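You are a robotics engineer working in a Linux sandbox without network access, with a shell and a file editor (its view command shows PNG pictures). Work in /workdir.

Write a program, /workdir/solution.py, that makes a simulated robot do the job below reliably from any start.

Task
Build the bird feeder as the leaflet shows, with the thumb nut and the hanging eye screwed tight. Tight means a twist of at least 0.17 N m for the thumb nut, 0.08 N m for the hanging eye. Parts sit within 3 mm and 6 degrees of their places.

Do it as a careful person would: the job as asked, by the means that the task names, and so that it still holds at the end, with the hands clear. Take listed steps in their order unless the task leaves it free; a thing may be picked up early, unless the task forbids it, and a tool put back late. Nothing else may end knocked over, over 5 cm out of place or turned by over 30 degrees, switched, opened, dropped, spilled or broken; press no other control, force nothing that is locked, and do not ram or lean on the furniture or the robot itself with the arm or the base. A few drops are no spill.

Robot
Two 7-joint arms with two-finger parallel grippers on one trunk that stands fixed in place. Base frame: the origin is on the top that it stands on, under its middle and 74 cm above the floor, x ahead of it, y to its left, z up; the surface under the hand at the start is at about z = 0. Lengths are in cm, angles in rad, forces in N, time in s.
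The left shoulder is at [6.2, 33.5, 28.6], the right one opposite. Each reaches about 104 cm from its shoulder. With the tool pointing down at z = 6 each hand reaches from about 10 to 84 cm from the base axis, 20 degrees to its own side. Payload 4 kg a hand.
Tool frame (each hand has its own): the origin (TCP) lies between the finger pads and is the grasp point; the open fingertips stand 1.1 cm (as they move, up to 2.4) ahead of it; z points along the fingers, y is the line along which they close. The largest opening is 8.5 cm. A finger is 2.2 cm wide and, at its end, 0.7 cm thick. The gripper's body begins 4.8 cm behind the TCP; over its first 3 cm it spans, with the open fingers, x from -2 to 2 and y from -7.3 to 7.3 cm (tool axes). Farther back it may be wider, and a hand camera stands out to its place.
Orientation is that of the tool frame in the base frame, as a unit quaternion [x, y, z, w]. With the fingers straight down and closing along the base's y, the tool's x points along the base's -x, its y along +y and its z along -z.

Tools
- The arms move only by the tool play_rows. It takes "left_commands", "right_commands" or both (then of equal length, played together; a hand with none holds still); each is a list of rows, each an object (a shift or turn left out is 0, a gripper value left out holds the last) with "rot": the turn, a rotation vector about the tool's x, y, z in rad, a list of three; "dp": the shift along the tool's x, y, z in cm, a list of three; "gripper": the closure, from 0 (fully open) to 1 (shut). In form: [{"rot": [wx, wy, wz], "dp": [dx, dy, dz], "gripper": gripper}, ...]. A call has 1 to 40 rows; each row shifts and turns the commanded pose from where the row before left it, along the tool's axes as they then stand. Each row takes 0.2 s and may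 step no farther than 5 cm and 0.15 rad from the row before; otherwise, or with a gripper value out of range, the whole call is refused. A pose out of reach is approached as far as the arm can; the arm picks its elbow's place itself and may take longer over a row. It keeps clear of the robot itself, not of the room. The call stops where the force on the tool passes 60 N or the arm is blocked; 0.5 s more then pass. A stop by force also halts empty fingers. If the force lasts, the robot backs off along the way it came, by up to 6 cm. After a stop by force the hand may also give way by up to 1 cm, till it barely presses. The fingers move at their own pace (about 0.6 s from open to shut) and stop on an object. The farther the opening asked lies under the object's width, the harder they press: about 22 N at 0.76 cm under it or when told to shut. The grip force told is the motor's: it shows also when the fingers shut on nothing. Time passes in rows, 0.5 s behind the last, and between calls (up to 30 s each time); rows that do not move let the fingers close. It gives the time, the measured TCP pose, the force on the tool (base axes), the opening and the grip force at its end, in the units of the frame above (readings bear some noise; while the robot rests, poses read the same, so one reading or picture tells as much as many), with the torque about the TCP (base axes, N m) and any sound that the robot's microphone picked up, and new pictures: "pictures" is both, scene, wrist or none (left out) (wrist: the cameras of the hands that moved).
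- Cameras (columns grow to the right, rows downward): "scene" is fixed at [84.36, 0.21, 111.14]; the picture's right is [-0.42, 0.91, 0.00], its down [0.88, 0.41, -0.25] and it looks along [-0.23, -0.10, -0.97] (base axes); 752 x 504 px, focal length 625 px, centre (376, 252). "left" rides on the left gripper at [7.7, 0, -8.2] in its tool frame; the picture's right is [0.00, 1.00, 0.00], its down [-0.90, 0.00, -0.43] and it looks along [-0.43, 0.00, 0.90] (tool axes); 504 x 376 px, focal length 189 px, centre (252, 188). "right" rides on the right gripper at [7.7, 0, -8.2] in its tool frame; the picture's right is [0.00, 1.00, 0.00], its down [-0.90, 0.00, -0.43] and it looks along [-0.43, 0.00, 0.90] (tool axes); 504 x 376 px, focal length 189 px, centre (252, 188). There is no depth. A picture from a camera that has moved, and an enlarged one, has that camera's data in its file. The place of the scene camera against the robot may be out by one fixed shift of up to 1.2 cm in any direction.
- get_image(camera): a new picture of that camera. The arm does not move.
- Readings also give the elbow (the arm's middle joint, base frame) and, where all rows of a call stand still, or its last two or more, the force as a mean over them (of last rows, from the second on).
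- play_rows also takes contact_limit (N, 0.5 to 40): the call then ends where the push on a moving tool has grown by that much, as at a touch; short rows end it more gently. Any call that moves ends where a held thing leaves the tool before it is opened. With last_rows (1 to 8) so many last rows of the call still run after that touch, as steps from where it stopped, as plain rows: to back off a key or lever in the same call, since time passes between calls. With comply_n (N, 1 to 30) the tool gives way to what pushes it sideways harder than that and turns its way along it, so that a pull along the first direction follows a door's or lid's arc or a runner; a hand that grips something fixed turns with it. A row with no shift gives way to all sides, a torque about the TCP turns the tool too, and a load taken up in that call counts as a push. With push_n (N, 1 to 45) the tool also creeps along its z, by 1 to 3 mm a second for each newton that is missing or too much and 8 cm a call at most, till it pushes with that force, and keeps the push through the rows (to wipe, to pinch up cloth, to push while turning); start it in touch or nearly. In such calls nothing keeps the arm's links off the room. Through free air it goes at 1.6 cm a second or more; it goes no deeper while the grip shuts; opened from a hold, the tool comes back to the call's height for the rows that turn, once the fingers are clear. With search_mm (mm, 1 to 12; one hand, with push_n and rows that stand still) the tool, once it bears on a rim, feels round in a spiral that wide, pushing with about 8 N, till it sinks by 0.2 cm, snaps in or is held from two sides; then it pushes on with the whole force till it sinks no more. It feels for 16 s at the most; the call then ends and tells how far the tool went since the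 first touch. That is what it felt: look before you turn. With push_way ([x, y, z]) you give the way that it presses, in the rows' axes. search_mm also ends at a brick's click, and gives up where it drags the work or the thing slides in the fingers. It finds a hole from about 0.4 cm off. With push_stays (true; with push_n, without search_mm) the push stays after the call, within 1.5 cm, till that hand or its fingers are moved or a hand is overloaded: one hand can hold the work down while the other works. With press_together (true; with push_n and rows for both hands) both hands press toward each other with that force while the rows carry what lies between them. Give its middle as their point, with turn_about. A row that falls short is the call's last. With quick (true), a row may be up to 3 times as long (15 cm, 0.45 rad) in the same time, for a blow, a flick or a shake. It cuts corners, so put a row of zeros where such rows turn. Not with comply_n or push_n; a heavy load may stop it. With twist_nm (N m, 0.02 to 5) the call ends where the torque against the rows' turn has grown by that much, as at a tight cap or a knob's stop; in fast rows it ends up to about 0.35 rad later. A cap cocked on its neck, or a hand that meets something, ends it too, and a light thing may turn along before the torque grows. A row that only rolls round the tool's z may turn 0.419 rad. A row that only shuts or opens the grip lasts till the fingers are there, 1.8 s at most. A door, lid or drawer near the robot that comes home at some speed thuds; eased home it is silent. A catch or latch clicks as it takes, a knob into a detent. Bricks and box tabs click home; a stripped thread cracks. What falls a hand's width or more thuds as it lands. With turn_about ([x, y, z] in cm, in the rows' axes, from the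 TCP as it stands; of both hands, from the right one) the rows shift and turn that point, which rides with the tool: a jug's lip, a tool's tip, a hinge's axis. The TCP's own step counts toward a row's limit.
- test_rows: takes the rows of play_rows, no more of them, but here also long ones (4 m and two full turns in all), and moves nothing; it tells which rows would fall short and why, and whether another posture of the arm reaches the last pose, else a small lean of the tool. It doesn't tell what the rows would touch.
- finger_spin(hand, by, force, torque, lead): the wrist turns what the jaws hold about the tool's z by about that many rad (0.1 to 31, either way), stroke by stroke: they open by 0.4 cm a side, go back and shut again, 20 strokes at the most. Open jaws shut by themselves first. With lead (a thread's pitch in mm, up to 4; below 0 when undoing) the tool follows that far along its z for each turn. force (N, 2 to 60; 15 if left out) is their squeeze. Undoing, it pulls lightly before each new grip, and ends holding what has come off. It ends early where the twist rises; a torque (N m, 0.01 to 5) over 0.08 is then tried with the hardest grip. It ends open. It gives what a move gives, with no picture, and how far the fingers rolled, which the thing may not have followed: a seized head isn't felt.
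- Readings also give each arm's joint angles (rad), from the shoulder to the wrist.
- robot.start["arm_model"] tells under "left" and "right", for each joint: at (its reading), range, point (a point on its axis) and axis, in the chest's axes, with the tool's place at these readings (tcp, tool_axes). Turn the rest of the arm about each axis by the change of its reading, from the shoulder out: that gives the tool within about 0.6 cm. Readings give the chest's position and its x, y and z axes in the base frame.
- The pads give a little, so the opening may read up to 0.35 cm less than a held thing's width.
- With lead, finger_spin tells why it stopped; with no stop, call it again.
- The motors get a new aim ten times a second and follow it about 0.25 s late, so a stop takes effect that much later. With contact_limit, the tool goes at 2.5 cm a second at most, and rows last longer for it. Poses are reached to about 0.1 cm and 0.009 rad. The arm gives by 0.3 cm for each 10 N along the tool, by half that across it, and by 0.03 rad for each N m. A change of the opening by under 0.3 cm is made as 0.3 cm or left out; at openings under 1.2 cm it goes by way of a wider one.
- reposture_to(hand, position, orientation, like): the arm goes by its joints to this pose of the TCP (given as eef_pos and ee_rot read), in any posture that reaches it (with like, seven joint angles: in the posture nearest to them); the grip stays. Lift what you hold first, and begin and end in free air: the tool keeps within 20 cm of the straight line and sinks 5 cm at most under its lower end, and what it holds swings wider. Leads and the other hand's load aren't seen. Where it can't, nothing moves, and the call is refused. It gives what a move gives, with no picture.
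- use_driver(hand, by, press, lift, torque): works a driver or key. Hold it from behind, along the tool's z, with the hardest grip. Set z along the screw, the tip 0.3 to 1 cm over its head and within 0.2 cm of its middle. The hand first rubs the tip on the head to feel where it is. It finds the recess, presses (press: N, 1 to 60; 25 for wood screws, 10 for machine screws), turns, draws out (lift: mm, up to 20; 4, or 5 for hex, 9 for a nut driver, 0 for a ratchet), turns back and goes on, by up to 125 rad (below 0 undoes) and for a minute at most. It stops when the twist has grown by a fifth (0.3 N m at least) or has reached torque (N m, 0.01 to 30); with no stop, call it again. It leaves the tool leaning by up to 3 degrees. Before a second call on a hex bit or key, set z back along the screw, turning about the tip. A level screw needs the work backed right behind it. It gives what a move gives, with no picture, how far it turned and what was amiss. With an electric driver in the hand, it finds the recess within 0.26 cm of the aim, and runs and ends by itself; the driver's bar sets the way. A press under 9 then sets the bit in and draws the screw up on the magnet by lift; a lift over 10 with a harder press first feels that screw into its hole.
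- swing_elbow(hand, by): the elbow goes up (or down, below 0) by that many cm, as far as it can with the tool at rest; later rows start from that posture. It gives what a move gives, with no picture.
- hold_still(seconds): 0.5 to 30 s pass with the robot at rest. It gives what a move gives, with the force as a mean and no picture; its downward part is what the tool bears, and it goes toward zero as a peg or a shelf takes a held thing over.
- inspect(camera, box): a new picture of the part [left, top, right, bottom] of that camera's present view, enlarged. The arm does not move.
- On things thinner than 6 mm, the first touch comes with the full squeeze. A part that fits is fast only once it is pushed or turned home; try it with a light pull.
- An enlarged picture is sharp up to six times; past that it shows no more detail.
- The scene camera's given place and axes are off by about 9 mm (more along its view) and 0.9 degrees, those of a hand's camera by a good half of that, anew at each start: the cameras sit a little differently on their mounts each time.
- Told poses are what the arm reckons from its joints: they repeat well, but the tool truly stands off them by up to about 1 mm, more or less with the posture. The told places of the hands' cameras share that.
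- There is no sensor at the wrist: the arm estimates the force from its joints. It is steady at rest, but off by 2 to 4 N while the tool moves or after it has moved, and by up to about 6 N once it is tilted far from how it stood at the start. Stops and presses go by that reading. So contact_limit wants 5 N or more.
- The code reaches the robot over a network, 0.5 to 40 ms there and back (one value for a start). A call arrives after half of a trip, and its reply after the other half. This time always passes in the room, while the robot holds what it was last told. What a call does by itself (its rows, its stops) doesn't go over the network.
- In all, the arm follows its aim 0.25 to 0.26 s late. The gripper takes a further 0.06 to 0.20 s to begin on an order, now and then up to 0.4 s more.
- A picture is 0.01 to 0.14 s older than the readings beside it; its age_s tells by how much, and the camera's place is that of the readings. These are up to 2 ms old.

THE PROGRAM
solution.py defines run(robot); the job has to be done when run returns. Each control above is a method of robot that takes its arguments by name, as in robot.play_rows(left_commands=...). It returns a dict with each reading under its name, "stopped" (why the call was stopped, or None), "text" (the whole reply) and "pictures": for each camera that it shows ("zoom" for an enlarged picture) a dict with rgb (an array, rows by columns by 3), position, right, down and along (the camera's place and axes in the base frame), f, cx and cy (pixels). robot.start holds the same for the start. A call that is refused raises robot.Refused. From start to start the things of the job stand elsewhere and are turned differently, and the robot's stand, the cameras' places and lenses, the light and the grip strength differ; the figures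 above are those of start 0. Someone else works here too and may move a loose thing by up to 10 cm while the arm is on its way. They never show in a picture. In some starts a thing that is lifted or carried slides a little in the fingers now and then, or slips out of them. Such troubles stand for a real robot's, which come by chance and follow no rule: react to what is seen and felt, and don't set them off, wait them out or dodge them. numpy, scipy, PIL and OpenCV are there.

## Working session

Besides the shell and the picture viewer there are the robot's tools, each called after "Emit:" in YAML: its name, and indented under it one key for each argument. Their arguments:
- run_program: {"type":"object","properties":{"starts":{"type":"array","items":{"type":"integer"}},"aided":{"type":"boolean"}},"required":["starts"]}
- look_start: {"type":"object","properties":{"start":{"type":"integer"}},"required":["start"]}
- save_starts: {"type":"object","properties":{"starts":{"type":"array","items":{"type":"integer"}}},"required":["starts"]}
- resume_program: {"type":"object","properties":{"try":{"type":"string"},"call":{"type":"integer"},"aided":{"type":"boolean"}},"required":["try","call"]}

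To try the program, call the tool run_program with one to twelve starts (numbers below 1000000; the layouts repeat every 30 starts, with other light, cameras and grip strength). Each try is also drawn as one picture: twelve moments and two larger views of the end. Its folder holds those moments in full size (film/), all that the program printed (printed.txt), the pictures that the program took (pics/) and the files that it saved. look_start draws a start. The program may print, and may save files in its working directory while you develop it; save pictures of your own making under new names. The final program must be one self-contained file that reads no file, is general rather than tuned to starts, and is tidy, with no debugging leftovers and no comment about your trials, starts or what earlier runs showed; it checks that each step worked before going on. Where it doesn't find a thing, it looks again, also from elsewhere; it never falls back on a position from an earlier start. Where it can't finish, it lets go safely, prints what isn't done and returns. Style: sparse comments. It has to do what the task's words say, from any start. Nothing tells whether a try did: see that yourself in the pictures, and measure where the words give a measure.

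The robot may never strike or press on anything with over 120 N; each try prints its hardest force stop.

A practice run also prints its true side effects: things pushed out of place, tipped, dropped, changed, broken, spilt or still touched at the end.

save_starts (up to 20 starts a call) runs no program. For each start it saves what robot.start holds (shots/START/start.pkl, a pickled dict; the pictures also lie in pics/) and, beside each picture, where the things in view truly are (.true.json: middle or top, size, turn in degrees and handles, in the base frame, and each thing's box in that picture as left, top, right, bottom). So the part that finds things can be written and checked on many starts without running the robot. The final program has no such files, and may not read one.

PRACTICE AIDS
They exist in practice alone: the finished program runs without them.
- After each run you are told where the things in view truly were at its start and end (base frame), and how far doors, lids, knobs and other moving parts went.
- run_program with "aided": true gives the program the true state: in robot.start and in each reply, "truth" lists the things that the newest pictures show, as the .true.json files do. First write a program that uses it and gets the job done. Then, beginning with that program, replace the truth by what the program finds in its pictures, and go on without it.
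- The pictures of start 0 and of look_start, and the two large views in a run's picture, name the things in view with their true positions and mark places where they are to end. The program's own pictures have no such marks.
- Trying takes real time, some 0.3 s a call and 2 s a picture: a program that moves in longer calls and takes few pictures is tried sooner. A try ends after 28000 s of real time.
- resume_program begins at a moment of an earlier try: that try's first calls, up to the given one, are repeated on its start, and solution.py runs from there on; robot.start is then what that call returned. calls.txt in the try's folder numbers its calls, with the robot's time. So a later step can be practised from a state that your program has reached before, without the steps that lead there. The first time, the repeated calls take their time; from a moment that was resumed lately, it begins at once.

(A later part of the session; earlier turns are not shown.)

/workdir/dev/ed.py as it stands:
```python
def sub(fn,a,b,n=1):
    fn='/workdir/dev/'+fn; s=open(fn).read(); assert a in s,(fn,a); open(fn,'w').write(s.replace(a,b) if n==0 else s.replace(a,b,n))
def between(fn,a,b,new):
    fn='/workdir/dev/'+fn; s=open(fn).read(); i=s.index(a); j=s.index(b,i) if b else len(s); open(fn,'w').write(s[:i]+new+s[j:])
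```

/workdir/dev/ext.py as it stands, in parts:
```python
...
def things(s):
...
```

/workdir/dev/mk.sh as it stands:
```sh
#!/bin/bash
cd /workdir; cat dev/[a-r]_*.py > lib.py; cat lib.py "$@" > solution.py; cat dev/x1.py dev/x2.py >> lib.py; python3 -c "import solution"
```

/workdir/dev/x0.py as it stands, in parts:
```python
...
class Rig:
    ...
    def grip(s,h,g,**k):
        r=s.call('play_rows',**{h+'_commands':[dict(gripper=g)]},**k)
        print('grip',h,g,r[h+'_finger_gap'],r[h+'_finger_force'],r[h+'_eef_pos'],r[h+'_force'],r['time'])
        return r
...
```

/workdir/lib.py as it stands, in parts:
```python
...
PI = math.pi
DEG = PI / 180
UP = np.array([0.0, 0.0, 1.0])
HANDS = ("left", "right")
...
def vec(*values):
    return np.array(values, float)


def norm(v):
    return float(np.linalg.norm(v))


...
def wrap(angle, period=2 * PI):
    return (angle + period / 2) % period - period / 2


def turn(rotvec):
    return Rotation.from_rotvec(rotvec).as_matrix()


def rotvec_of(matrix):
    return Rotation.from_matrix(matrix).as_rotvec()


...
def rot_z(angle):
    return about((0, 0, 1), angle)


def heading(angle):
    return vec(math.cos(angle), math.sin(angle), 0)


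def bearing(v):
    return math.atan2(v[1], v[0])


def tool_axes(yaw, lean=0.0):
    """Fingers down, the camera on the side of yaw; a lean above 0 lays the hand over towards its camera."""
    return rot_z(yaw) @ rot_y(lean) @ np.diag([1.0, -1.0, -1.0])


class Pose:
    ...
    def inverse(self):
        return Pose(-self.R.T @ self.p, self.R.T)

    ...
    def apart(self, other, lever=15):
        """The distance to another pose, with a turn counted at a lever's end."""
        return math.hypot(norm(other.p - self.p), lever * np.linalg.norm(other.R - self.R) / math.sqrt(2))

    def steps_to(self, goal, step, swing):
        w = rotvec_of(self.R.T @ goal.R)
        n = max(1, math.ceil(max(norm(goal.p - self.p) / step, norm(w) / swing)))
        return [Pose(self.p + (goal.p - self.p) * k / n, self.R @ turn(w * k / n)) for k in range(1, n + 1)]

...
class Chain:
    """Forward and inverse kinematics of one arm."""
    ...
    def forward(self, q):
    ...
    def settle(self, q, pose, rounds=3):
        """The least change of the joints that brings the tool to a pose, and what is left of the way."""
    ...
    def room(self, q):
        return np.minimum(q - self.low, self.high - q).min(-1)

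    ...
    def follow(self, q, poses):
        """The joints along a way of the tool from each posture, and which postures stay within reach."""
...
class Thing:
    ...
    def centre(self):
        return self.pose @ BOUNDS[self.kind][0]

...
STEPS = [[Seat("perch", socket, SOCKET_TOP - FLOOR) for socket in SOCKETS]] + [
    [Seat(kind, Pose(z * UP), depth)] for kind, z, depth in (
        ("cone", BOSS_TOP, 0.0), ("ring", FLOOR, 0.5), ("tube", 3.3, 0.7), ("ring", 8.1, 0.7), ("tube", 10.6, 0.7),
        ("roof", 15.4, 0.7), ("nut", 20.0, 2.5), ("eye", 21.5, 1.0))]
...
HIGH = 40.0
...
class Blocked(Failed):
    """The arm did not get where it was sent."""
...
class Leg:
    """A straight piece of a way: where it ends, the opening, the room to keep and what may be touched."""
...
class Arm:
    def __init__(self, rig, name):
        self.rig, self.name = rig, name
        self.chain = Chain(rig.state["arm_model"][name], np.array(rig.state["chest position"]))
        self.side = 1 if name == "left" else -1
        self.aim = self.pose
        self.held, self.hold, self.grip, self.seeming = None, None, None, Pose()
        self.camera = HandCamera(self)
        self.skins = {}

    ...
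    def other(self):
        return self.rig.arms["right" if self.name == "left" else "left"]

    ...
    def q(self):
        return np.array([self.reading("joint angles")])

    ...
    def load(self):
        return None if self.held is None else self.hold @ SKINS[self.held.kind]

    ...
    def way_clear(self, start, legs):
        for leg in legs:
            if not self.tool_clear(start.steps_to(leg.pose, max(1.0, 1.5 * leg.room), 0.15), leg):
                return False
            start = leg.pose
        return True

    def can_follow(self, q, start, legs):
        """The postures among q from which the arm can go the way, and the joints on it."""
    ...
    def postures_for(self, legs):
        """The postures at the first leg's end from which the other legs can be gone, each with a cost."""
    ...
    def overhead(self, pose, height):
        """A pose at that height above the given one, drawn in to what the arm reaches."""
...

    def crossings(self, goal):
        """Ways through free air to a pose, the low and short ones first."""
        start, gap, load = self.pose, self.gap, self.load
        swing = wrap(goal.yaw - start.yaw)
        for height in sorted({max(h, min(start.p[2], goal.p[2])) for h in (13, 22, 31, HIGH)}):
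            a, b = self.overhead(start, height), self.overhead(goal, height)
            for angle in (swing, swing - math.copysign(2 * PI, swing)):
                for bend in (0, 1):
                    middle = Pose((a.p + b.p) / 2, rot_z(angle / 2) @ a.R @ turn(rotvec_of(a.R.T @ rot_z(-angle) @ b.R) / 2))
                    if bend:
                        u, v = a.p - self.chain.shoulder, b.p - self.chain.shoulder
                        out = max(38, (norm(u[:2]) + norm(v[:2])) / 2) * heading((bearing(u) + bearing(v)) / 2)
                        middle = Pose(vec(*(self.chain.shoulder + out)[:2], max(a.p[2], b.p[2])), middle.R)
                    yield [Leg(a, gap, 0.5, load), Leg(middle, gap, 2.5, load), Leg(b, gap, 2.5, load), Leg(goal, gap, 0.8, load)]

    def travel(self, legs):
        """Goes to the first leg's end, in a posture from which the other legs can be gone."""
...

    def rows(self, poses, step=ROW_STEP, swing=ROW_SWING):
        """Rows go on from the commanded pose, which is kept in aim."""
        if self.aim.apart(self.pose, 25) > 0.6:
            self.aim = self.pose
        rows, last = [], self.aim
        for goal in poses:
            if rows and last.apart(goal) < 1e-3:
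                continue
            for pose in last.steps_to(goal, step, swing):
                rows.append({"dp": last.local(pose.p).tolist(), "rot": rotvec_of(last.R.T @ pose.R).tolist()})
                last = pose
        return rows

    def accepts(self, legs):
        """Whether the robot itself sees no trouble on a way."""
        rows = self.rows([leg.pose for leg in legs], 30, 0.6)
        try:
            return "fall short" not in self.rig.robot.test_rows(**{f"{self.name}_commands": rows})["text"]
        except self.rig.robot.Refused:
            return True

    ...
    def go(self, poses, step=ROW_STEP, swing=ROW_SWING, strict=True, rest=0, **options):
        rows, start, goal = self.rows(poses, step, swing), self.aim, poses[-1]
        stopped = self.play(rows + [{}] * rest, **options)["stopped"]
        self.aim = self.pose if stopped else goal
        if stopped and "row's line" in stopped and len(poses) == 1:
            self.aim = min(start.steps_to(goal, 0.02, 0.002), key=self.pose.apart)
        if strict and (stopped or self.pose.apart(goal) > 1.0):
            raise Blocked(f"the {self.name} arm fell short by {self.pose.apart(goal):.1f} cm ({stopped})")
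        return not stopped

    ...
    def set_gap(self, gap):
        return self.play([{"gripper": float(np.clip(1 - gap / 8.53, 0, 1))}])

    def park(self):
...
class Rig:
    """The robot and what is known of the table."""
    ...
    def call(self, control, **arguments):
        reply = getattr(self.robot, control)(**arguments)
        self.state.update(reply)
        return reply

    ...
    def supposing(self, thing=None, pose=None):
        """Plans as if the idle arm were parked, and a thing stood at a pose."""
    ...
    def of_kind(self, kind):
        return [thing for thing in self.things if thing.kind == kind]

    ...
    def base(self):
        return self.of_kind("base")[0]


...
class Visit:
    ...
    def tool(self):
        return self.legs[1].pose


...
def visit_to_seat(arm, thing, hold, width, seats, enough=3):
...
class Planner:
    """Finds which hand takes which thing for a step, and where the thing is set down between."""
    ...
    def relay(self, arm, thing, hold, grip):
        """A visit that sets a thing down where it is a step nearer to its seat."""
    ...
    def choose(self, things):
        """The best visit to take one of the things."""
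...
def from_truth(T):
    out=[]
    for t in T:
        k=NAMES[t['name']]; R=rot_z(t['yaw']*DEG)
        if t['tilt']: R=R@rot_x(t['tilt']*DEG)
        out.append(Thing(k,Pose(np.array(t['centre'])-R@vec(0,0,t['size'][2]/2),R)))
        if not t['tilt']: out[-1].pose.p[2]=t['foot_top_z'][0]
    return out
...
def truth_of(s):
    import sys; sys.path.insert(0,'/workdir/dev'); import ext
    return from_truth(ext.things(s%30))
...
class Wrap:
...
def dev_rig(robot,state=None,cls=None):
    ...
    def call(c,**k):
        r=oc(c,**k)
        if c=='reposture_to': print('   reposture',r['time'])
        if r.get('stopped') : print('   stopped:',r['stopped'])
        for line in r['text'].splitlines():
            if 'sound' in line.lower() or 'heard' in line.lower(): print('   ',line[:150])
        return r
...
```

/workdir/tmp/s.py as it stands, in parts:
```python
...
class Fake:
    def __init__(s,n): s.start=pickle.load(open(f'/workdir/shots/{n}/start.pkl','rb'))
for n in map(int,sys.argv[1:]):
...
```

```bash
cd /workdir; cat > tmp/mv.py <<'EOF'
import sys; sys.path[:0]=['/workdir','/workdir/dev']
from lib import *
np.set_printoptions(precision=2,suppress=True,linewidth=200)
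for m in pickle.load(open('runs/015_start1/moves.pkl','rb')):
    print(m['acc'],round(m['t'],1),round(m['err'],2),m['q0'][0],'->',m['q1'][0],'err',m['q1'][0]-m['pred'])
EOF
python3 tmp/mv.py
cat > dev/t4.py <<'EOF'
def run(robot):
    rig=dev_rig(robot); T=robot.start['truth']; rig.things+=from_truth(T['things'] if isinstance(T,dict) else T)
    a=rig.arms['right']; a.other.park()
    b=rig.base.pose.p
    a.travel([Leg(Pose(b+vec(14,0,12),tool_axes(0)))])
    pose=Pose(b+vec(-14,0,12),tool_axes(0))
    try:
        r=robot.reposture_to(hand='right',position=pose.p.tolist(),orientation=Rotation.from_matrix(pose.R).as_quat().tolist(),like=a.q[0].tolist()); print(r['text'][:600])
    except robot.Refused as e: print(e)
EOF
dev/mk.sh dev/x1.py dev/x2.py dev/t4.py
```

```text
True 3.6 0.12 [ 0.66  0.56 -0.58  0.96 -2.84 -1.69 -1.45] -> [-0.17  0.52 -0.55  0.98 -2.72 -1.35 -0.42] err [-0.01  0.   -0.02 -0.    0.02 -0.01 -0.01]
True 1.8 0.13 [-0.3   0.42 -0.67  1.41  2.85 -0.85  0.89] -> [-0.94  0.34 -0.93  1.61  2.78 -1.4   1.76] err [-0.02  0.   -0.03  0.01  0.    0.01 -0.  ]
True 3.2 0.11 [ 1.58  0.67  1.68  1.35  2.85 -1.88 -1.68] -> [ 1.04  0.42  1.03  1.27  2.79 -1.65 -0.09] err [-0.01  0.   -0.01 -0.    0.   -0.    0.  ]
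True 5.0 0.06 [ 2.05 -0.68  1.43  1.38  0.7   1.81  1.18] -> [ 2.33 -0.56  2.35  1.08  0.02  1.76 -1.27] err [-0.01 -0.01 -0.02 -0.    0.01  0.01 -0.01]
True 3.6 0.12 [-0.64  0.56 -0.47  0.9  -0.15  1.73 -1.59] -> [-0.45 -0.05 -0.82  1.78 -0.68  1.38 -1.53] err [ 0.05 -0.    0.05  0.    0.   -0.   -0.  ]
True 1.5 0.14 [ 2.69 -0.45  2.23  1.48  2.84 -1.69  2.  ] -> [ 2.78 -0.22  2.21  1.54  2.59 -1.57  1.72] err [ 0.01  0.    0.02 -0.   -0.   -0.01  0.01]
True 2.5 0.09 [-0.96  0.64 -2.02  1.77  1.1   1.32  2.12] -> [ 0.18  0.6  -1.23  1.01  0.59  1.86  1.11] err [-0.    0.01 -0.02  0.    0.02  0.01 -0.02]
True 2.5 0.11 [-0.25  0.68 -0.    0.64 -0.65  1.92 -1.51] -> [ 0.22  0.43  0.37  1.18 -0.31  1.2  -2.7 ] err [ 0.   -0.    0.01  0.    0.   -0.01 -0.  ]
True 1.5 0.05 [ 2.5  -0.57  1.12  1.68 -2.24 -1.73 -1.58] -> [ 2.33 -0.5   1.2   1.7  -2.32 -1.76 -1.89] err [-0. -0. -0.  0.  0.  0. -0.]
True 2.5 0.12 [ 2.13  0.41  1.85  1.46 -0.4   1.78 -2.76] -> [ 2.08  0.36  2.75  2.1  -0.52  0.85 -2.47] err [-0.12  0.02 -0.07  0.   -0.07  0.03  0.07]
True 4.6 0.05 [-2.69 -0.67 -2.07  0.9  -1.02  1.36 -2.4 ] -> [-2.3  -0.3  -2.42  1.21 -0.2   1.7  -0.18] err [ 0.01 -0.    0.02  0.   -0.   -0.    0.  ]
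True 4.3 0.15 [-2.59 -0.34 -1.32  1.82  2.29 -1.79  2.17] -> [-2.19 -0.84 -1.62  0.69  1.56 -1.74  0.91] err [-0.01  0.04 -0.14 -0.02  0.13  0.05 -0.  ]
True 2.8 0.05 [-1.04  0.38 -1.57  1.26 -2.74 -1.86 -2.13] -> [-0.41  0.74 -1.27  1.29 -1.73 -1.39 -1.34] err [ 0.   -0.01  0.02  0.   -0.01  0.01  0.01]
True 1.9 0.11 [-1.4  -0.33 -2.06  1.45  0.43  1.42  1.7 ] -> [-1.78 -0.45 -1.87  1.51  0.19  1.57  1.44] err [ 0.   -0.01  0.02  0.   -0.01 -0.    0.01]
True 2.3 0.15 [-1.78 -0.45 -1.87  1.51  0.19  1.57  1.44] -> [-2.42 -0.48 -2.29  1.02 -0.36  1.78  2.33] err [-0.   -0.01  0.   -0.01 -0.    0.01  0.  ]
True 1.4 0.08 [-2.67 -0.77 -1.62  1.06  2.19 -1.54  0.32] -> [-2.81 -0.81 -1.63  1.    2.02 -1.23  0.36] err [-0. -0.  0. -0. -0. -0. -0.]
True 2.0 0.17 [-1.12  0.24 -1.19  1.58  0.08  1.11 -2.73] -> [ 0.05  0.69 -1.02  0.78  0.61  1.9  -2.57] err [ 0.01 -0.    0.03 -0.01 -0.01  0.    0.01]
True 2.3 0.05 [ 0.08  0.87 -1.18  0.52 -1.91 -1.78 -0.94] -> [-0.34  0.56 -1.09  1.28 -2.32 -1.77 -2.08] err [ 0.03 -0.04  0.09  0.   -0.05  0.04  0.04]
True 2.0 0.14 [ 0.56 -0.26  0.9   1.97 -0.46  0.9  -2.04] -> [ 0.75  0.26  0.9   1.4  -0.82  1.53 -1.63] err [-0.   -0.   -0.01 -0.    0.01 -0.   -0.01]
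True 1.8 0.09 [-1.5   0.27 -2.31  1.65 -2.67 -1.41 -0.83] -> [-0.86  0.43 -1.74  1.61 -2.66 -1.23 -0.16] err [ 0.06  0.12 -0.1  -0.    0.17 -0.06 -0.16]
True 1.9 0.12 [-0.95  0.65 -1.63  1.27  0.68  1.84  1.44] -> [-0.69  0.65 -1.74  1.36  1.03  1.7   1.99] err [ 0.   -0.    0.01 -0.   -0.   -0.    0.  ]
True 2.2 0.08 [-2.48 -0.56 -2.49  1.02 -2.76 -1.91 -1.82] -> [-2.11  0.32 -2.64  2.16 -2.21 -1.25 -1.68] err [-0.02 -0.   -0.01  0.01  0.    0.01 -0.  ]
True 2.9 0.08 [-1.9  -0.59 -1.21  1.67  2.24 -1.53  1.15] -> [-2.36 -1.09 -1.07  0.41  2.01 -1.82 -0.88] err [-0.01 -0.    0.02 -0.02 -0.03 -0.01 -0.01]
True 4.5 0.13 [-1.9  -0.77 -1.63  1.17  2.05 -1.56  0.83] -> [-2.49 -1.07 -1.11  0.78  2.24 -1.74 -0.72] err [-0.01 -0.01  0.02 -0.01 -0.02 -0.02 -0.  ]
True 3.5 0.09 [-2.62 -0.6  -1.4   1.43  2.15 -1.85  1.7 ] -> [-2.6  -1.11 -1.01  0.86  1.99 -1.75 -0.5 ] err [ 0.01  0.01 -0.04 -0.01  0.04  0.02 -0.02]
True 2.6 0.19 [-0.33  0.35 -0.85  1.14  0.66  1.78  1.54] -> [ 0.55  0.74 -0.9   0.85  0.96  1.72  1.67] err [ 0.02 -0.01  0.04 -0.01 -0.02 -0.01  0.01]
True 3.0 0.15 [-1.29 -0.35 -2.13  1.28  0.32  1.85  1.35] -> [-2.33 -0.73 -2.1   1.03  0.01  1.68  1.57] err [ 0.  0.  0.  0. -0. -0. -0.]
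True 4.8 0.07 [-1.3   0.38 -1.72  1.39  0.39  1.8   0.32] -> [ 0.54  0.72 -1.33  1.27  1.43  1.59  1.66] err [ 0.   -0.01  0.01 -0.   -0.01 -0.01  0.  ]
True 3.8 0.08 [ 0.35  0.31  0.86  1.37 -0.23  1.56  0.6 ] -> [1.1  0.29 0.24 1.15 0.32 1.77 1.47] err [-0.01  0.   -0.02 -0.    0.01  0.   -0.01]
True 3.6 0.08 [-1.61 -0.42 -0.91  1.9  -0.85  1.12 -2.13] -> [-1.06  0.37 -1.17  1.47 -0.02  1.68 -1.18] err [-0.    0.   -0.01  0.    0.   -0.   -0.  ]
```

Emit:
run_program:
  starts: [1]
  aided: true

```text
start 1: the program ran to its end; ended at 13 s after 5 calls; force stops 0; side effects: feeder base is still touched; picture: runs/016_start1/film.png
truly, at the start (base frame, cm): feeder base middle [49.7, -10.1, 11.3], turned 140.0 degrees; perch middle [63.1, 0.8, 2.3], turned -61.0 degrees; perch middle [82.4, -33.8, 2.3], turned -155.0 degrees; perch middle [65.8, -20.3, 3.5], turned -144.0 degrees; perch middle [78.4, -12.9, 2.3], turned 132.0 degrees; seed cone middle [21.1, 0.9, 1.4], turned 28.0 degrees; port ring middle [33.1, 12.1, 1.6], turned -143.0 degrees; seed tube middle [43.7, -28.3, 2.8], turned 136.0 degrees; port ring middle [29.9, 23.3, 1.6], turned -75.0 degrees; seed tube middle [41.6, 6.1, 2.8], turned 128.0 degrees; feeder roof middle [64.9, -42.6, 2.3], turned -79.0 degrees; thumb nut middle [40.0, -2.0, 0.8], turned 122.0 degrees; hanging eye middle [73.9, -5.5, 0.8], turned 173.0 degrees; leaflet middle [37.8, -47.8, 13.3], turned 126.0 degrees; perch holder middle [62.1, -20.8, 1.1], turned 119.0 degrees
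truly, at the end (base frame, cm): feeder base middle [38.1, -10.6, 13.3], turned 157.0 degrees; perch middle [63.1, 0.8, 2.3], turned -61.0 degrees; perch middle [82.4, -33.8, 2.3], turned -155.0 degrees; perch middle [65.8, -20.3, 3.5], turned -144.0 degrees; perch middle [78.4, -12.9, 2.3], turned 132.0 degrees; seed cone middle [21.1, 0.9, 1.4], turned 28.0 degrees; port ring middle [33.1, 12.1, 1.6], turned -143.0 degrees; seed tube middle [43.7, -28.3, 2.8], turned 136.0 degrees; port ring middle [29.9, 23.3, 1.6], turned -75.0 degrees; seed tube middle [41.6, 6.1, 2.8], turned 128.0 degrees; feeder roof middle [64.9, -42.6, 2.3], turned -79.0 degrees; thumb nut middle [40.0, -2.0, 0.8], turned 122.0 degrees; hanging eye middle [73.9, -5.5, 0.8], turned 173.0 degrees; perch holder middle [62.1, -20.8, 1.1], turned 119.0 degrees; leaflet middle [37.8, -47.8, 13.3], turned 126.0 degrees
time: 12.8
left_eef_pos: [22.33, 65.1, 41.95]
left_ee_rot: [-0.691, 0.723, -0.001, 0.002]
left_force: [0.8, -0.1, -1.6]
left_moment: [0.01, 0.04, -0.11]
left_finger_gap: 8.51
left_finger_force: 0.0
left_joint angles: [-0.775, 0.105, 0.384, 1.395, -0.042, 1.648, 2.77]
left_elbow: [8.9, 36.69, 70.38]
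right_eef_pos: [35.7, -10.06, 12.08]
right_ee_rot: [1.0, 0.001, -0.001, -0.001]
right_force: [4.8, 2.1, -1.5]
right_moment: [-0.27, 0.36, 0.05]
right_finger_gap: 8.51
right_finger_force: 0.0
right_joint angles: [0.51, 0.433, -0.188, 2.011, 0.119, 0.71, -0.77]
right_elbow: [21.61, -24.89, 66.8]
chest
```

```bash
cd /workdir/dev; cat > /tmp/e.py <<'EOF'
from ed import *
between('e_move.py','    def crossings(self, goal):','    def rows(self, poses','''    def hub(self, pose):
        """A pose high up, at an easy distance and with the fingers down, on the way to the given one."""
        out = 40 * heading(bearing(pose.p - self.chain.shoulder))
        return Pose(vec(*self.chain.shoulder[:2], HIGH + 5) + out, tool_axes(pose.yaw))

    def arc(self, a, b, roll):
        """Poses from a to b round the shoulder, with that roll about the vertical."""
        u, v = a.p - self.chain.shoulder, b.p - self.chain.shoulder
        sweep, rest = wrap(bearing(v) - bearing(u)), rotvec_of(a.R.T @ rot_z(-roll) @ b.R)
        for t in np.linspace(0, 1, 2 + int(max(abs(sweep) / 0.35, abs(roll) / 1.5)))[1:]:
            out = ((1 - t) * norm(u[:2]) + t * norm(v[:2])) * heading(bearing(u) + t * sweep)
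            yield Pose(self.chain.shoulder + out + ((1 - t) * u[2] + t * v[2]) * UP, rot_z(t * roll) @ a.R @ turn(t * rest))

    def climbs(self, pose):
        """Ways from a pose up to its hub."""
        return [[self.overhead(pose, height), self.hub(pose)] for height in (31, HIGH, 22, 13, 0)]

    def free_legs(self, poses, first=0.4, last=0.8):
        rooms = [first] + [2.5] * (len(poses) - 2) + [last]
        return [Leg(pose, self.gap, room, self.load) for pose, room in zip(poses, rooms)]

    def crossings(self, goal):
        """Ways through free air to a pose, the low and short ones first."""
        start = self.pose
        if norm(goal.p - start.p) < 15:
            yield self.free_legs([goal])
        ends = [([self.overhead(start, height)], [self.overhead(goal, height)])
                for height in sorted({max(h, min(start.p[2], goal.p[2])) for h in (13, 22, 31, HIGH)})]
        up = self.way_up()
        if up:
            ends += [(up, down) for down in self.climbs(goal)]
        swing = wrap(goal.yaw - start.yaw)
        for up, down in ends:
            for roll in sorted((swing, swing - 2 * PI, swing + 2 * PI), key=abs):
                if abs(roll) < 7.5:
                    yield self.free_legs(up + list(self.arc(up[-1], down[-1], roll)) + down[-2::-1] + [goal])

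    def passable(self, legs):
        return self.can_follow(self.q, self.pose, legs)[0][0] and self.way_clear(self.pose, legs)

    def way_up(self):
        return next((poses for poses in self.climbs(self.pose) if self.passable(self.free_legs(poses, last=2.5))), None)

    def travel(self, legs):
        """Goes to the first leg's end, in a posture from which the other legs can be gone."""
        start, goal = self.pose, legs[0].pose
        postures, costs = self.postures_for(legs)
        if not len(postures):
            raise Blocked("no posture reaches the place")
        for way in self.crossings(goal):
            good, track = self.can_follow(self.q, start, way)
            if good[0] and self.can_follow(track[:, -1], goal, legs)[0][0] and self.way_clear(start, way):
                if self.accepts(way + legs[1:]):
                    return self.go([leg.pose for leg in way])
        self.change_posture(legs, postures[np.argsort(costs)])

    def change_posture(self, legs, postures):
        """Rises, turns joint by joint into a fitting posture high over the goal, and comes down."""
        goal = legs[0].pose
        for poses in self.climbs(goal):
            down = self.free_legs(poses[::-1] + [goal], first=2.5)
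            good, track = self.can_follow(postures, goal, [Leg(pose) for pose in poses])
            if not good.any() or not self.way_clear(poses[-1], down):
                continue
            above = track[good, -1]
            for q in above[self.can_follow(above, poses[-1], down + legs[1:])[0]][:3]:
                if self.swing_to(q, poses[-1]) and self.accepts(down + legs[1:]):
                    return self.go([leg.pose for leg in down])
        raise Blocked("no free way to the place")

    def swing_to(self, q, pose):
        """A change of posture does not heed loose things, so it begins and ends high above them."""
        if self.pose.p[2] < HIGH - 1:
            ways = [self.way_up()] + [[self.overhead(self.pose, height)] for height in (HIGH + 5, HIGH)]
            way = next((way for way in ways if way and self.passable(self.free_legs(way))), None)
            if way is None:
                return False
            self.go(way)
        try:
            self.rig.call("reposture_to", hand=self.name, position=pose.p.tolist(),
                          orientation=Rotation.from_matrix(pose.R).as_quat().tolist(), like=q.tolist())
        except self.rig.robot.Refused:
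            return False
        self.aim = pose
        return norm(self.pose.p - pose.p) < 1

''')
EOF
python3 - < /tmp/e.py; cat > fake.py <<'EOF'
"""Kinematic stand-in for the robot."""
from lib import *
class Fake:
    class Refused(Exception): pass
    def __init__(s,n):
        s.start=pickle.load(open(f'/workdir/shots/{n}/start.pkl','rb')); st=s.start
        s.ch={h:Chain(st['arm_model'][h],np.array(st['chest position'])) for h in HANDS}
        s.aim={h:Pose(st[h+'_eef_pos'],Rotation.from_quat(st[h+'_ee_rot']).as_matrix()) for h in HANDS}
        s.q={h:s.ch[h].settle(np.array([st[h+'_joint angles']]),s.aim[h])[0] for h in HANDS}; s.gap={h:8.5 for h in HANDS}; s.t=0; s.rep=0; s.short=0
    def reply(s,stopped=None,text=''):
        d=dict(time=s.t,stopped=stopped,text=text)
        for h in HANDS:
            _,_,p,R=s.ch[h].forward(s.q[h]); d.update({h+'_eef_pos':p[0],h+'_ee_rot':Rotation.from_matrix(R[0]).as_quat(),h+'_joint angles':s.q[h][0],h+'_finger_gap':s.gap[h]})
        return d
    def go(s,h,rows):
        q,aim,gap,ch=s.q[h],s.aim[h],s.gap[h],s.ch[h]; short=False
        for r in rows:
            to=aim@Pose(r.get('dp',(0,0,0)),turn(r.get('rot',(0,0,0))))
            for p in aim.steps_to(to,2.5,.07):
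                q,left=ch.settle(q,p,2)
                if ch.room(q)[0]<0 or left[0]>.004: short=True; q=np.clip(q,ch.low,ch.high)
            aim=to
            if 'gripper' in r: gap=8.53*(1-r['gripper'])
        return q,aim,gap,short
    def play_rows(s,**k):
        st=None
        for h in HANDS:
            if h+'_commands' in k:
                s.q[h],s.aim[h],s.gap[h],short=s.go(h,k[h+'_commands']); s.t+=.5+.2*len(k[h+'_commands'])
                if short: st='fell short'; s.short+=1
        return s.reply(st)
    def test_rows(s,**k):
        return dict(text='fall short' if any(s.go(h,k[h+'_commands'])[3] for h in HANDS if h+'_commands' in k) else 'ok')
    def reposture_to(s,hand,position,orientation,like):
        s.aim[hand]=Pose(position,Rotation.from_quat(orientation).as_matrix()); s.q[hand]=s.ch[hand].settle(np.array([like]),s.aim[hand])[0]; s.t+=10; s.rep+=1
        return s.reply()
EOF
cat > ../tmp/plan.py <<'EOF'
import sys; sys.path[:0]=['/workdir','/workdir/dev']
from fake import *
def do(v,s):
    a=v.arm
    if rig.active is not a: a.other.park()
    rig.active=a; r=F.rep
    try: a.travel(v.legs); a.set_gap(v.legs[0].gap); a.go([l.pose for l in v.legs[1:]])
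    except Blocked as e: return s+f'[{e}]'
    return s+'*'*(F.rep-r)
for n in map(int,sys.argv[1:]):
    F=Fake(n); rig=Rig(F); rig.things+=truth_of(n); t0=time.time(); out=[]; rig.ground=[t.centre[:2] for t in rig.things[1:]]
    for seats in STEPS[:-1]:
        k=seats[0].kind; seats=list(seats)
        while seats:
            s=k[:2]+':'
            for it in range(5):
                P=Planner(rig,seats)
                try: v=P.choose([t for t in rig.of_kind(k) if not t.fitted])
                except Failed as e:
                    s+='FAIL'; th=([t for t in rig.of_kind(k) if not t.fitted]+[Thing(k,Pose())])[0]; s+=str(th.centre.round()); th.fitted=True; th.pose=rig.base.pose@seats.pop().pose; break
                a=v.arm; s+=a.name[0]; h=v.grip.tool.inverse(); s=do(v,s); a.held,a.hold,a.grip=v.thing,h,v.grip; a.set_gap(v.grip.width)
                if a.pose.apart(v.tool)<1: a.go([v.legs[0].pose],strict=False)
                w=v.grip.final and visit_to_seat(a,v.thing,h,v.grip.width,seats)
                if w: s=do(w,s+'>'); a.held=None; v.thing.pose=w.place; v.thing.fitted=True; seats.remove(w.seat); break
                with rig.supposing(): w=P.relay(a,v.thing,h,v.grip)
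                if not w: s+='NORELAY'; a.held=None; continue
                s=do(w,s+('^' if w.place.tilt<.1 else '_')); a.held=None; v.thing.pose=w.place; a.go([w.legs[0].pose],strict=False)
            else: s+='LOOP'; seats.pop()
            out.append(s)
    print(n,' '.join(out),'sim',round(F.t),'cpu',round(time.time()-t0),flush=True)
EOF
./mk.sh; cd ..; export OMP_NUM_THREADS=1; (timeout 550 python3 tmp/plan.py $(seq 0 14) > tmp/p0.txt 2>&1 &); timeout 550 python3 tmp/plan.py $(seq 15 29) > tmp/p1.txt 2>&1; sleep 5; cat tmp/p0.txt tmp/p1.txt
```

```text
0 pe:r> pe:r> pe:r> pe:r> co:r> ri:r> tu:r> ri:r> tu:r> ro:r> nu:r> sim 153 cpu 12
1 pe:r*> pe:r> pe:r> pe:l> co:l> ri:l> tu:l> ri:l>* tu:l> ro:r> nu:r> sim 218 cpu 16
2 pe:r> pe:r> pe:r> pe:r>[no free way to the place] co:r> ri:r>* tu:r> ri:r> tu:r> ro:r^r> nu:r> sim 157 cpu 15
3 pe:r> pe:r> pe:r> pe:r> co:r> ri:r> tu:r> ri:r> tu:r> ro:r> nu:r> sim 140 cpu 13
4 pe:l> pe:l> pe:l>[no free way to the place] pe:l[no free way to the place]>[no free way to the place] co:l> ri:l> tu:l> ri:l> tu:l> ro:l> nu:l> sim 132 cpu 16
5 pe:r> pe:r> pe:r> pe:r^r> co:r> ri:r> tu:r> ri:r> tu:r> ro:r> nu:l> sim 183 cpu 13
6 pe:l> pe:l> pe:r> pe:r> co:r> ri:r> tu:r> ri:r*> tu:r> ro:r> nu:r> sim 171 cpu 13
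7 pe:r> pe:r> pe:r> pe:FAIL[ 63. -30.   1.] co:r> ri:r> tu:r> ri:r> tu:r> ro:r> nu:r> sim 172 cpu 13
8 pe:r> pe:r> pe:r> pe:r[no free way to the place]^r>[no free way to the place] co:r> ri:r> tu:r> ri:r> tu:r> ro:r> nu:r> sim 162 cpu 16
9 pe:l> pe:l> pe:l> pe:l> co:l> ri:l> tu:l> ri:l> tu:l> ro:r> nu:l^l> sim 182 cpu 20
10 pe:r*> pe:r> pe:r> pe:l> co:l> ri:l> tu:l> ri:l> tu:l> ro:r*> nu:r*> sim 212 cpu 15
11 pe:l> pe:l> pe:l> pe:l> co:l> ri:l> tu:l> ri:l> tu:l> ro:r> nu:r> sim 155 cpu 14
12 pe:l> pe:l> pe:r> pe:r^r> co:r> ri:r> tu:r> ri:r> tu:r> ro:r> nu:r> sim 188 cpu 15
13 pe:r> pe:r> pe:r> pe:r> co:r> ri:r> tu:r> ri:r> tu:r*> ro:r> nu:r> sim 172 cpu 14
14 pe:r> pe:r> pe:r> pe:r^l> co:l> ri:l> tu:l> ri:l> tu:l> ro:r> nu:l> sim 219 cpu 15
15 pe:r*>* pe:r>* pe:r*> pe:l> co:l> ri:l> tu:l> ri:l> tu:l> ro:r*^*r>* nu:r> sim 261 cpu 23
16 pe:r> pe:r> pe:l> pe:l> co:l> ri:l> tu:l> ri:r*> tu:r> ro:l> nu:r[no free way to the place]^r> sim 207 cpu 18
17 pe:l[no free way to the place]>* pe:l> pe:l[no posture reaches the place]^[no posture reaches the place]l[no posture reaches the place]^[no posture reaches the place]l[no posture reaches the place]^[no posture reaches the place]l[no posture reaches the place]^[no posture reaches the place]l[no posture reaches the place]^[no posture reaches the place]LOOP pe:l[no posture reaches the place]^[no posture reaches the place]l[no posture reaches the place]^[no posture reaches the place]l[no posture reaches the place]^[no posture reaches the place]l[no posture reaches the place]^[no posture reaches the place]l[no posture reaches the place]^[no posture reaches the place]LOOP co:l[no posture reaches the place]>[no free way to the place] ri:l[no free way to the place]^[no posture reaches the place]l[no free way to the place]^[no free way to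 the place]l[no posture reaches the place]^[no posture reaches the place]l[no free way to the place]^[no free way to the place]l[no posture reaches the place]^[no posture reaches the place]LOOP tu:l[no posture reaches the place]>[no free way to the place] ri:l[no free way to the place]^[no free way to the place]l[no posture reaches the place]^[no posture reaches the place]l[no free way to the place]^[no free way to the place]l[no posture reaches the place]^[no posture reaches the place]l[no free way to the place]^[no free way to the place]LOOP tu:l[no posture reaches the place]> ro:r[no free way to the place]>[no free way to the place] nu:l^l^l^l^l^LOOP sim 141 cpu 64
18 pe:r> pe:r> pe:FAIL[ 48. -13.   4.] pe:FAIL[ 52. -23.   4.] co:FAIL[64. 52.  1.] ri:r> tu:r*> ri:FAIL[31. 57.  2.] tu:r> ro:FAIL[ 38. -18.   3.] nu:FAIL[60. 34.  1.] sim 99 cpu 21
19 pe:r> pe:r> pe:r> pe:r> co:r> ri:r> tu:r> ri:r> tu:r> ro:r> nu:r> sim 158 cpu 14
20 pe:r*>* pe:r*> pe:r>* pe:l> co:l> ri:l> tu:l> ri:l> tu:l> ro:r> nu:r> sim 204 cpu 15
21 pe:r[no free way to the place]> pe:r>[no free way to the place] pe:r^[no posture reaches the place]r[no posture reaches the place]^[no free way to the place]r[no posture reaches the place]^[no posture reaches the place]r[no free way to the place]^[no free way to the place]r[no posture reaches the place]^[no posture reaches the place]LOOP pe:r[no free way to the place]^[no free way to the place]r[no posture reaches the place]^[no posture reaches the place]r[no free way to the place]^[no free way to the place]r[no posture reaches the place]^[no posture reaches the place]r[no free way to the place]^[no free way to the place]LOOP co:r[no free way to the place]^r^r^r^r^LOOP ri:r^r[no posture reaches the place]^[no free way to the place]r^r^r^LOOP tu:r[no free way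 to the place]^[no posture reaches the place]r[no free way to the place]^[no free way to the place]r[no posture reaches the place]^[no posture reaches the place]r[no free way to the place]^[no free way to the place]r[no posture reaches the place]^[no posture reaches the place]LOOP ri:r[no free way to the place]^[no posture reaches the place]r[no posture reaches the place]^[no posture reaches the place]r[no posture reaches the place]^[no posture reaches the place]r[no posture reaches the place]^[no posture reaches the place]r[no posture reaches the place]^[no posture reaches the place]LOOP tu:r[no posture reaches the place]^[no posture reaches the place]r[no free way to the place]^[no free way to the place]r[no posture reaches the place]^[no posture reaches the place]r[no free way to the place]^[no free way to the place]r[no posture reaches the place]^[no posture reaches the place]LOOP ro:r[no free way to the place]^[no posture reaches the place]r[no posture reaches the place]^[no posture reaches the place]r[no posture reaches the place]^[no posture reaches the place]r[no posture reaches the place]^[no posture reaches the place]r[no posture reaches the place]^[no posture reaches the place]LOOP nu:r[no free way to the place]^[no free way to the place]r[no free way to the place]^[no free way to the place]r[no free way to the place]^[no free way to the place]r[no free way to the place]^[no free way to the place]r[no free way to the place]^[no free way to the place]LOOP sim 173 cpu 73
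22 pe:r> pe:r[no free way to the place]>[no free way to the place] pe:r[no free way to the place]>[no free way to the place] pe:r[no posture reaches the place]^[no free way to the place]r^r^r^r^LOOP co:r> ri:r>* tu:r> ri:r> tu:r> ro:r> nu:r[no posture reaches the place]^r^r^r^r^LOOP sim 167 cpu 21
23 pe:r> pe:r*> pe:r> pe:r*^*l> co:l> ri:l> tu:l> ri:l> tu:l> ro:r*> nu:r> sim 223 cpu 17
24 pe:r> pe:r> pe:r> pe:r> co:r> ri:r> tu:r> ri:r> tu:r> ro:r*> nu:r> sim 151 cpu 12
25 pe:l> pe:l> pe:l> pe:r> co:r> ri:r> tu:r> ri:r> tu:r> ro:l> nu:r[no free way to the place]^l> sim 184 cpu 16
26 pe:r> pe:l[no free way to the place]> pe:r^l*>* pe:FAIL[68.  7.  4.] co:l> ri:l> tu:l> ri:l> tu:l> ro:l*>* nu:l> sim 205 cpu 16
27 pe:r> pe:r> pe:r> pe:l> co:l> ri:l> tu:l> ri:l> tu:l> ro:r> nu:r> sim 163 cpu 13
28 pe:r> pe:r> pe:r> pe:l> co:l> ri:l> tu:l> ri:l> tu:l> ro:r>* nu:r> sim 172 cpu 14
29 pe:l> pe:l> pe:l> pe:FAIL[48. 39.  4.] co:r[no free way to the place]> ri:r[no free way to the place]> tu:r[no free way to the place]> ri:r> tu:r> ro:l> nu:l^l> sim 135 cpu 16
```

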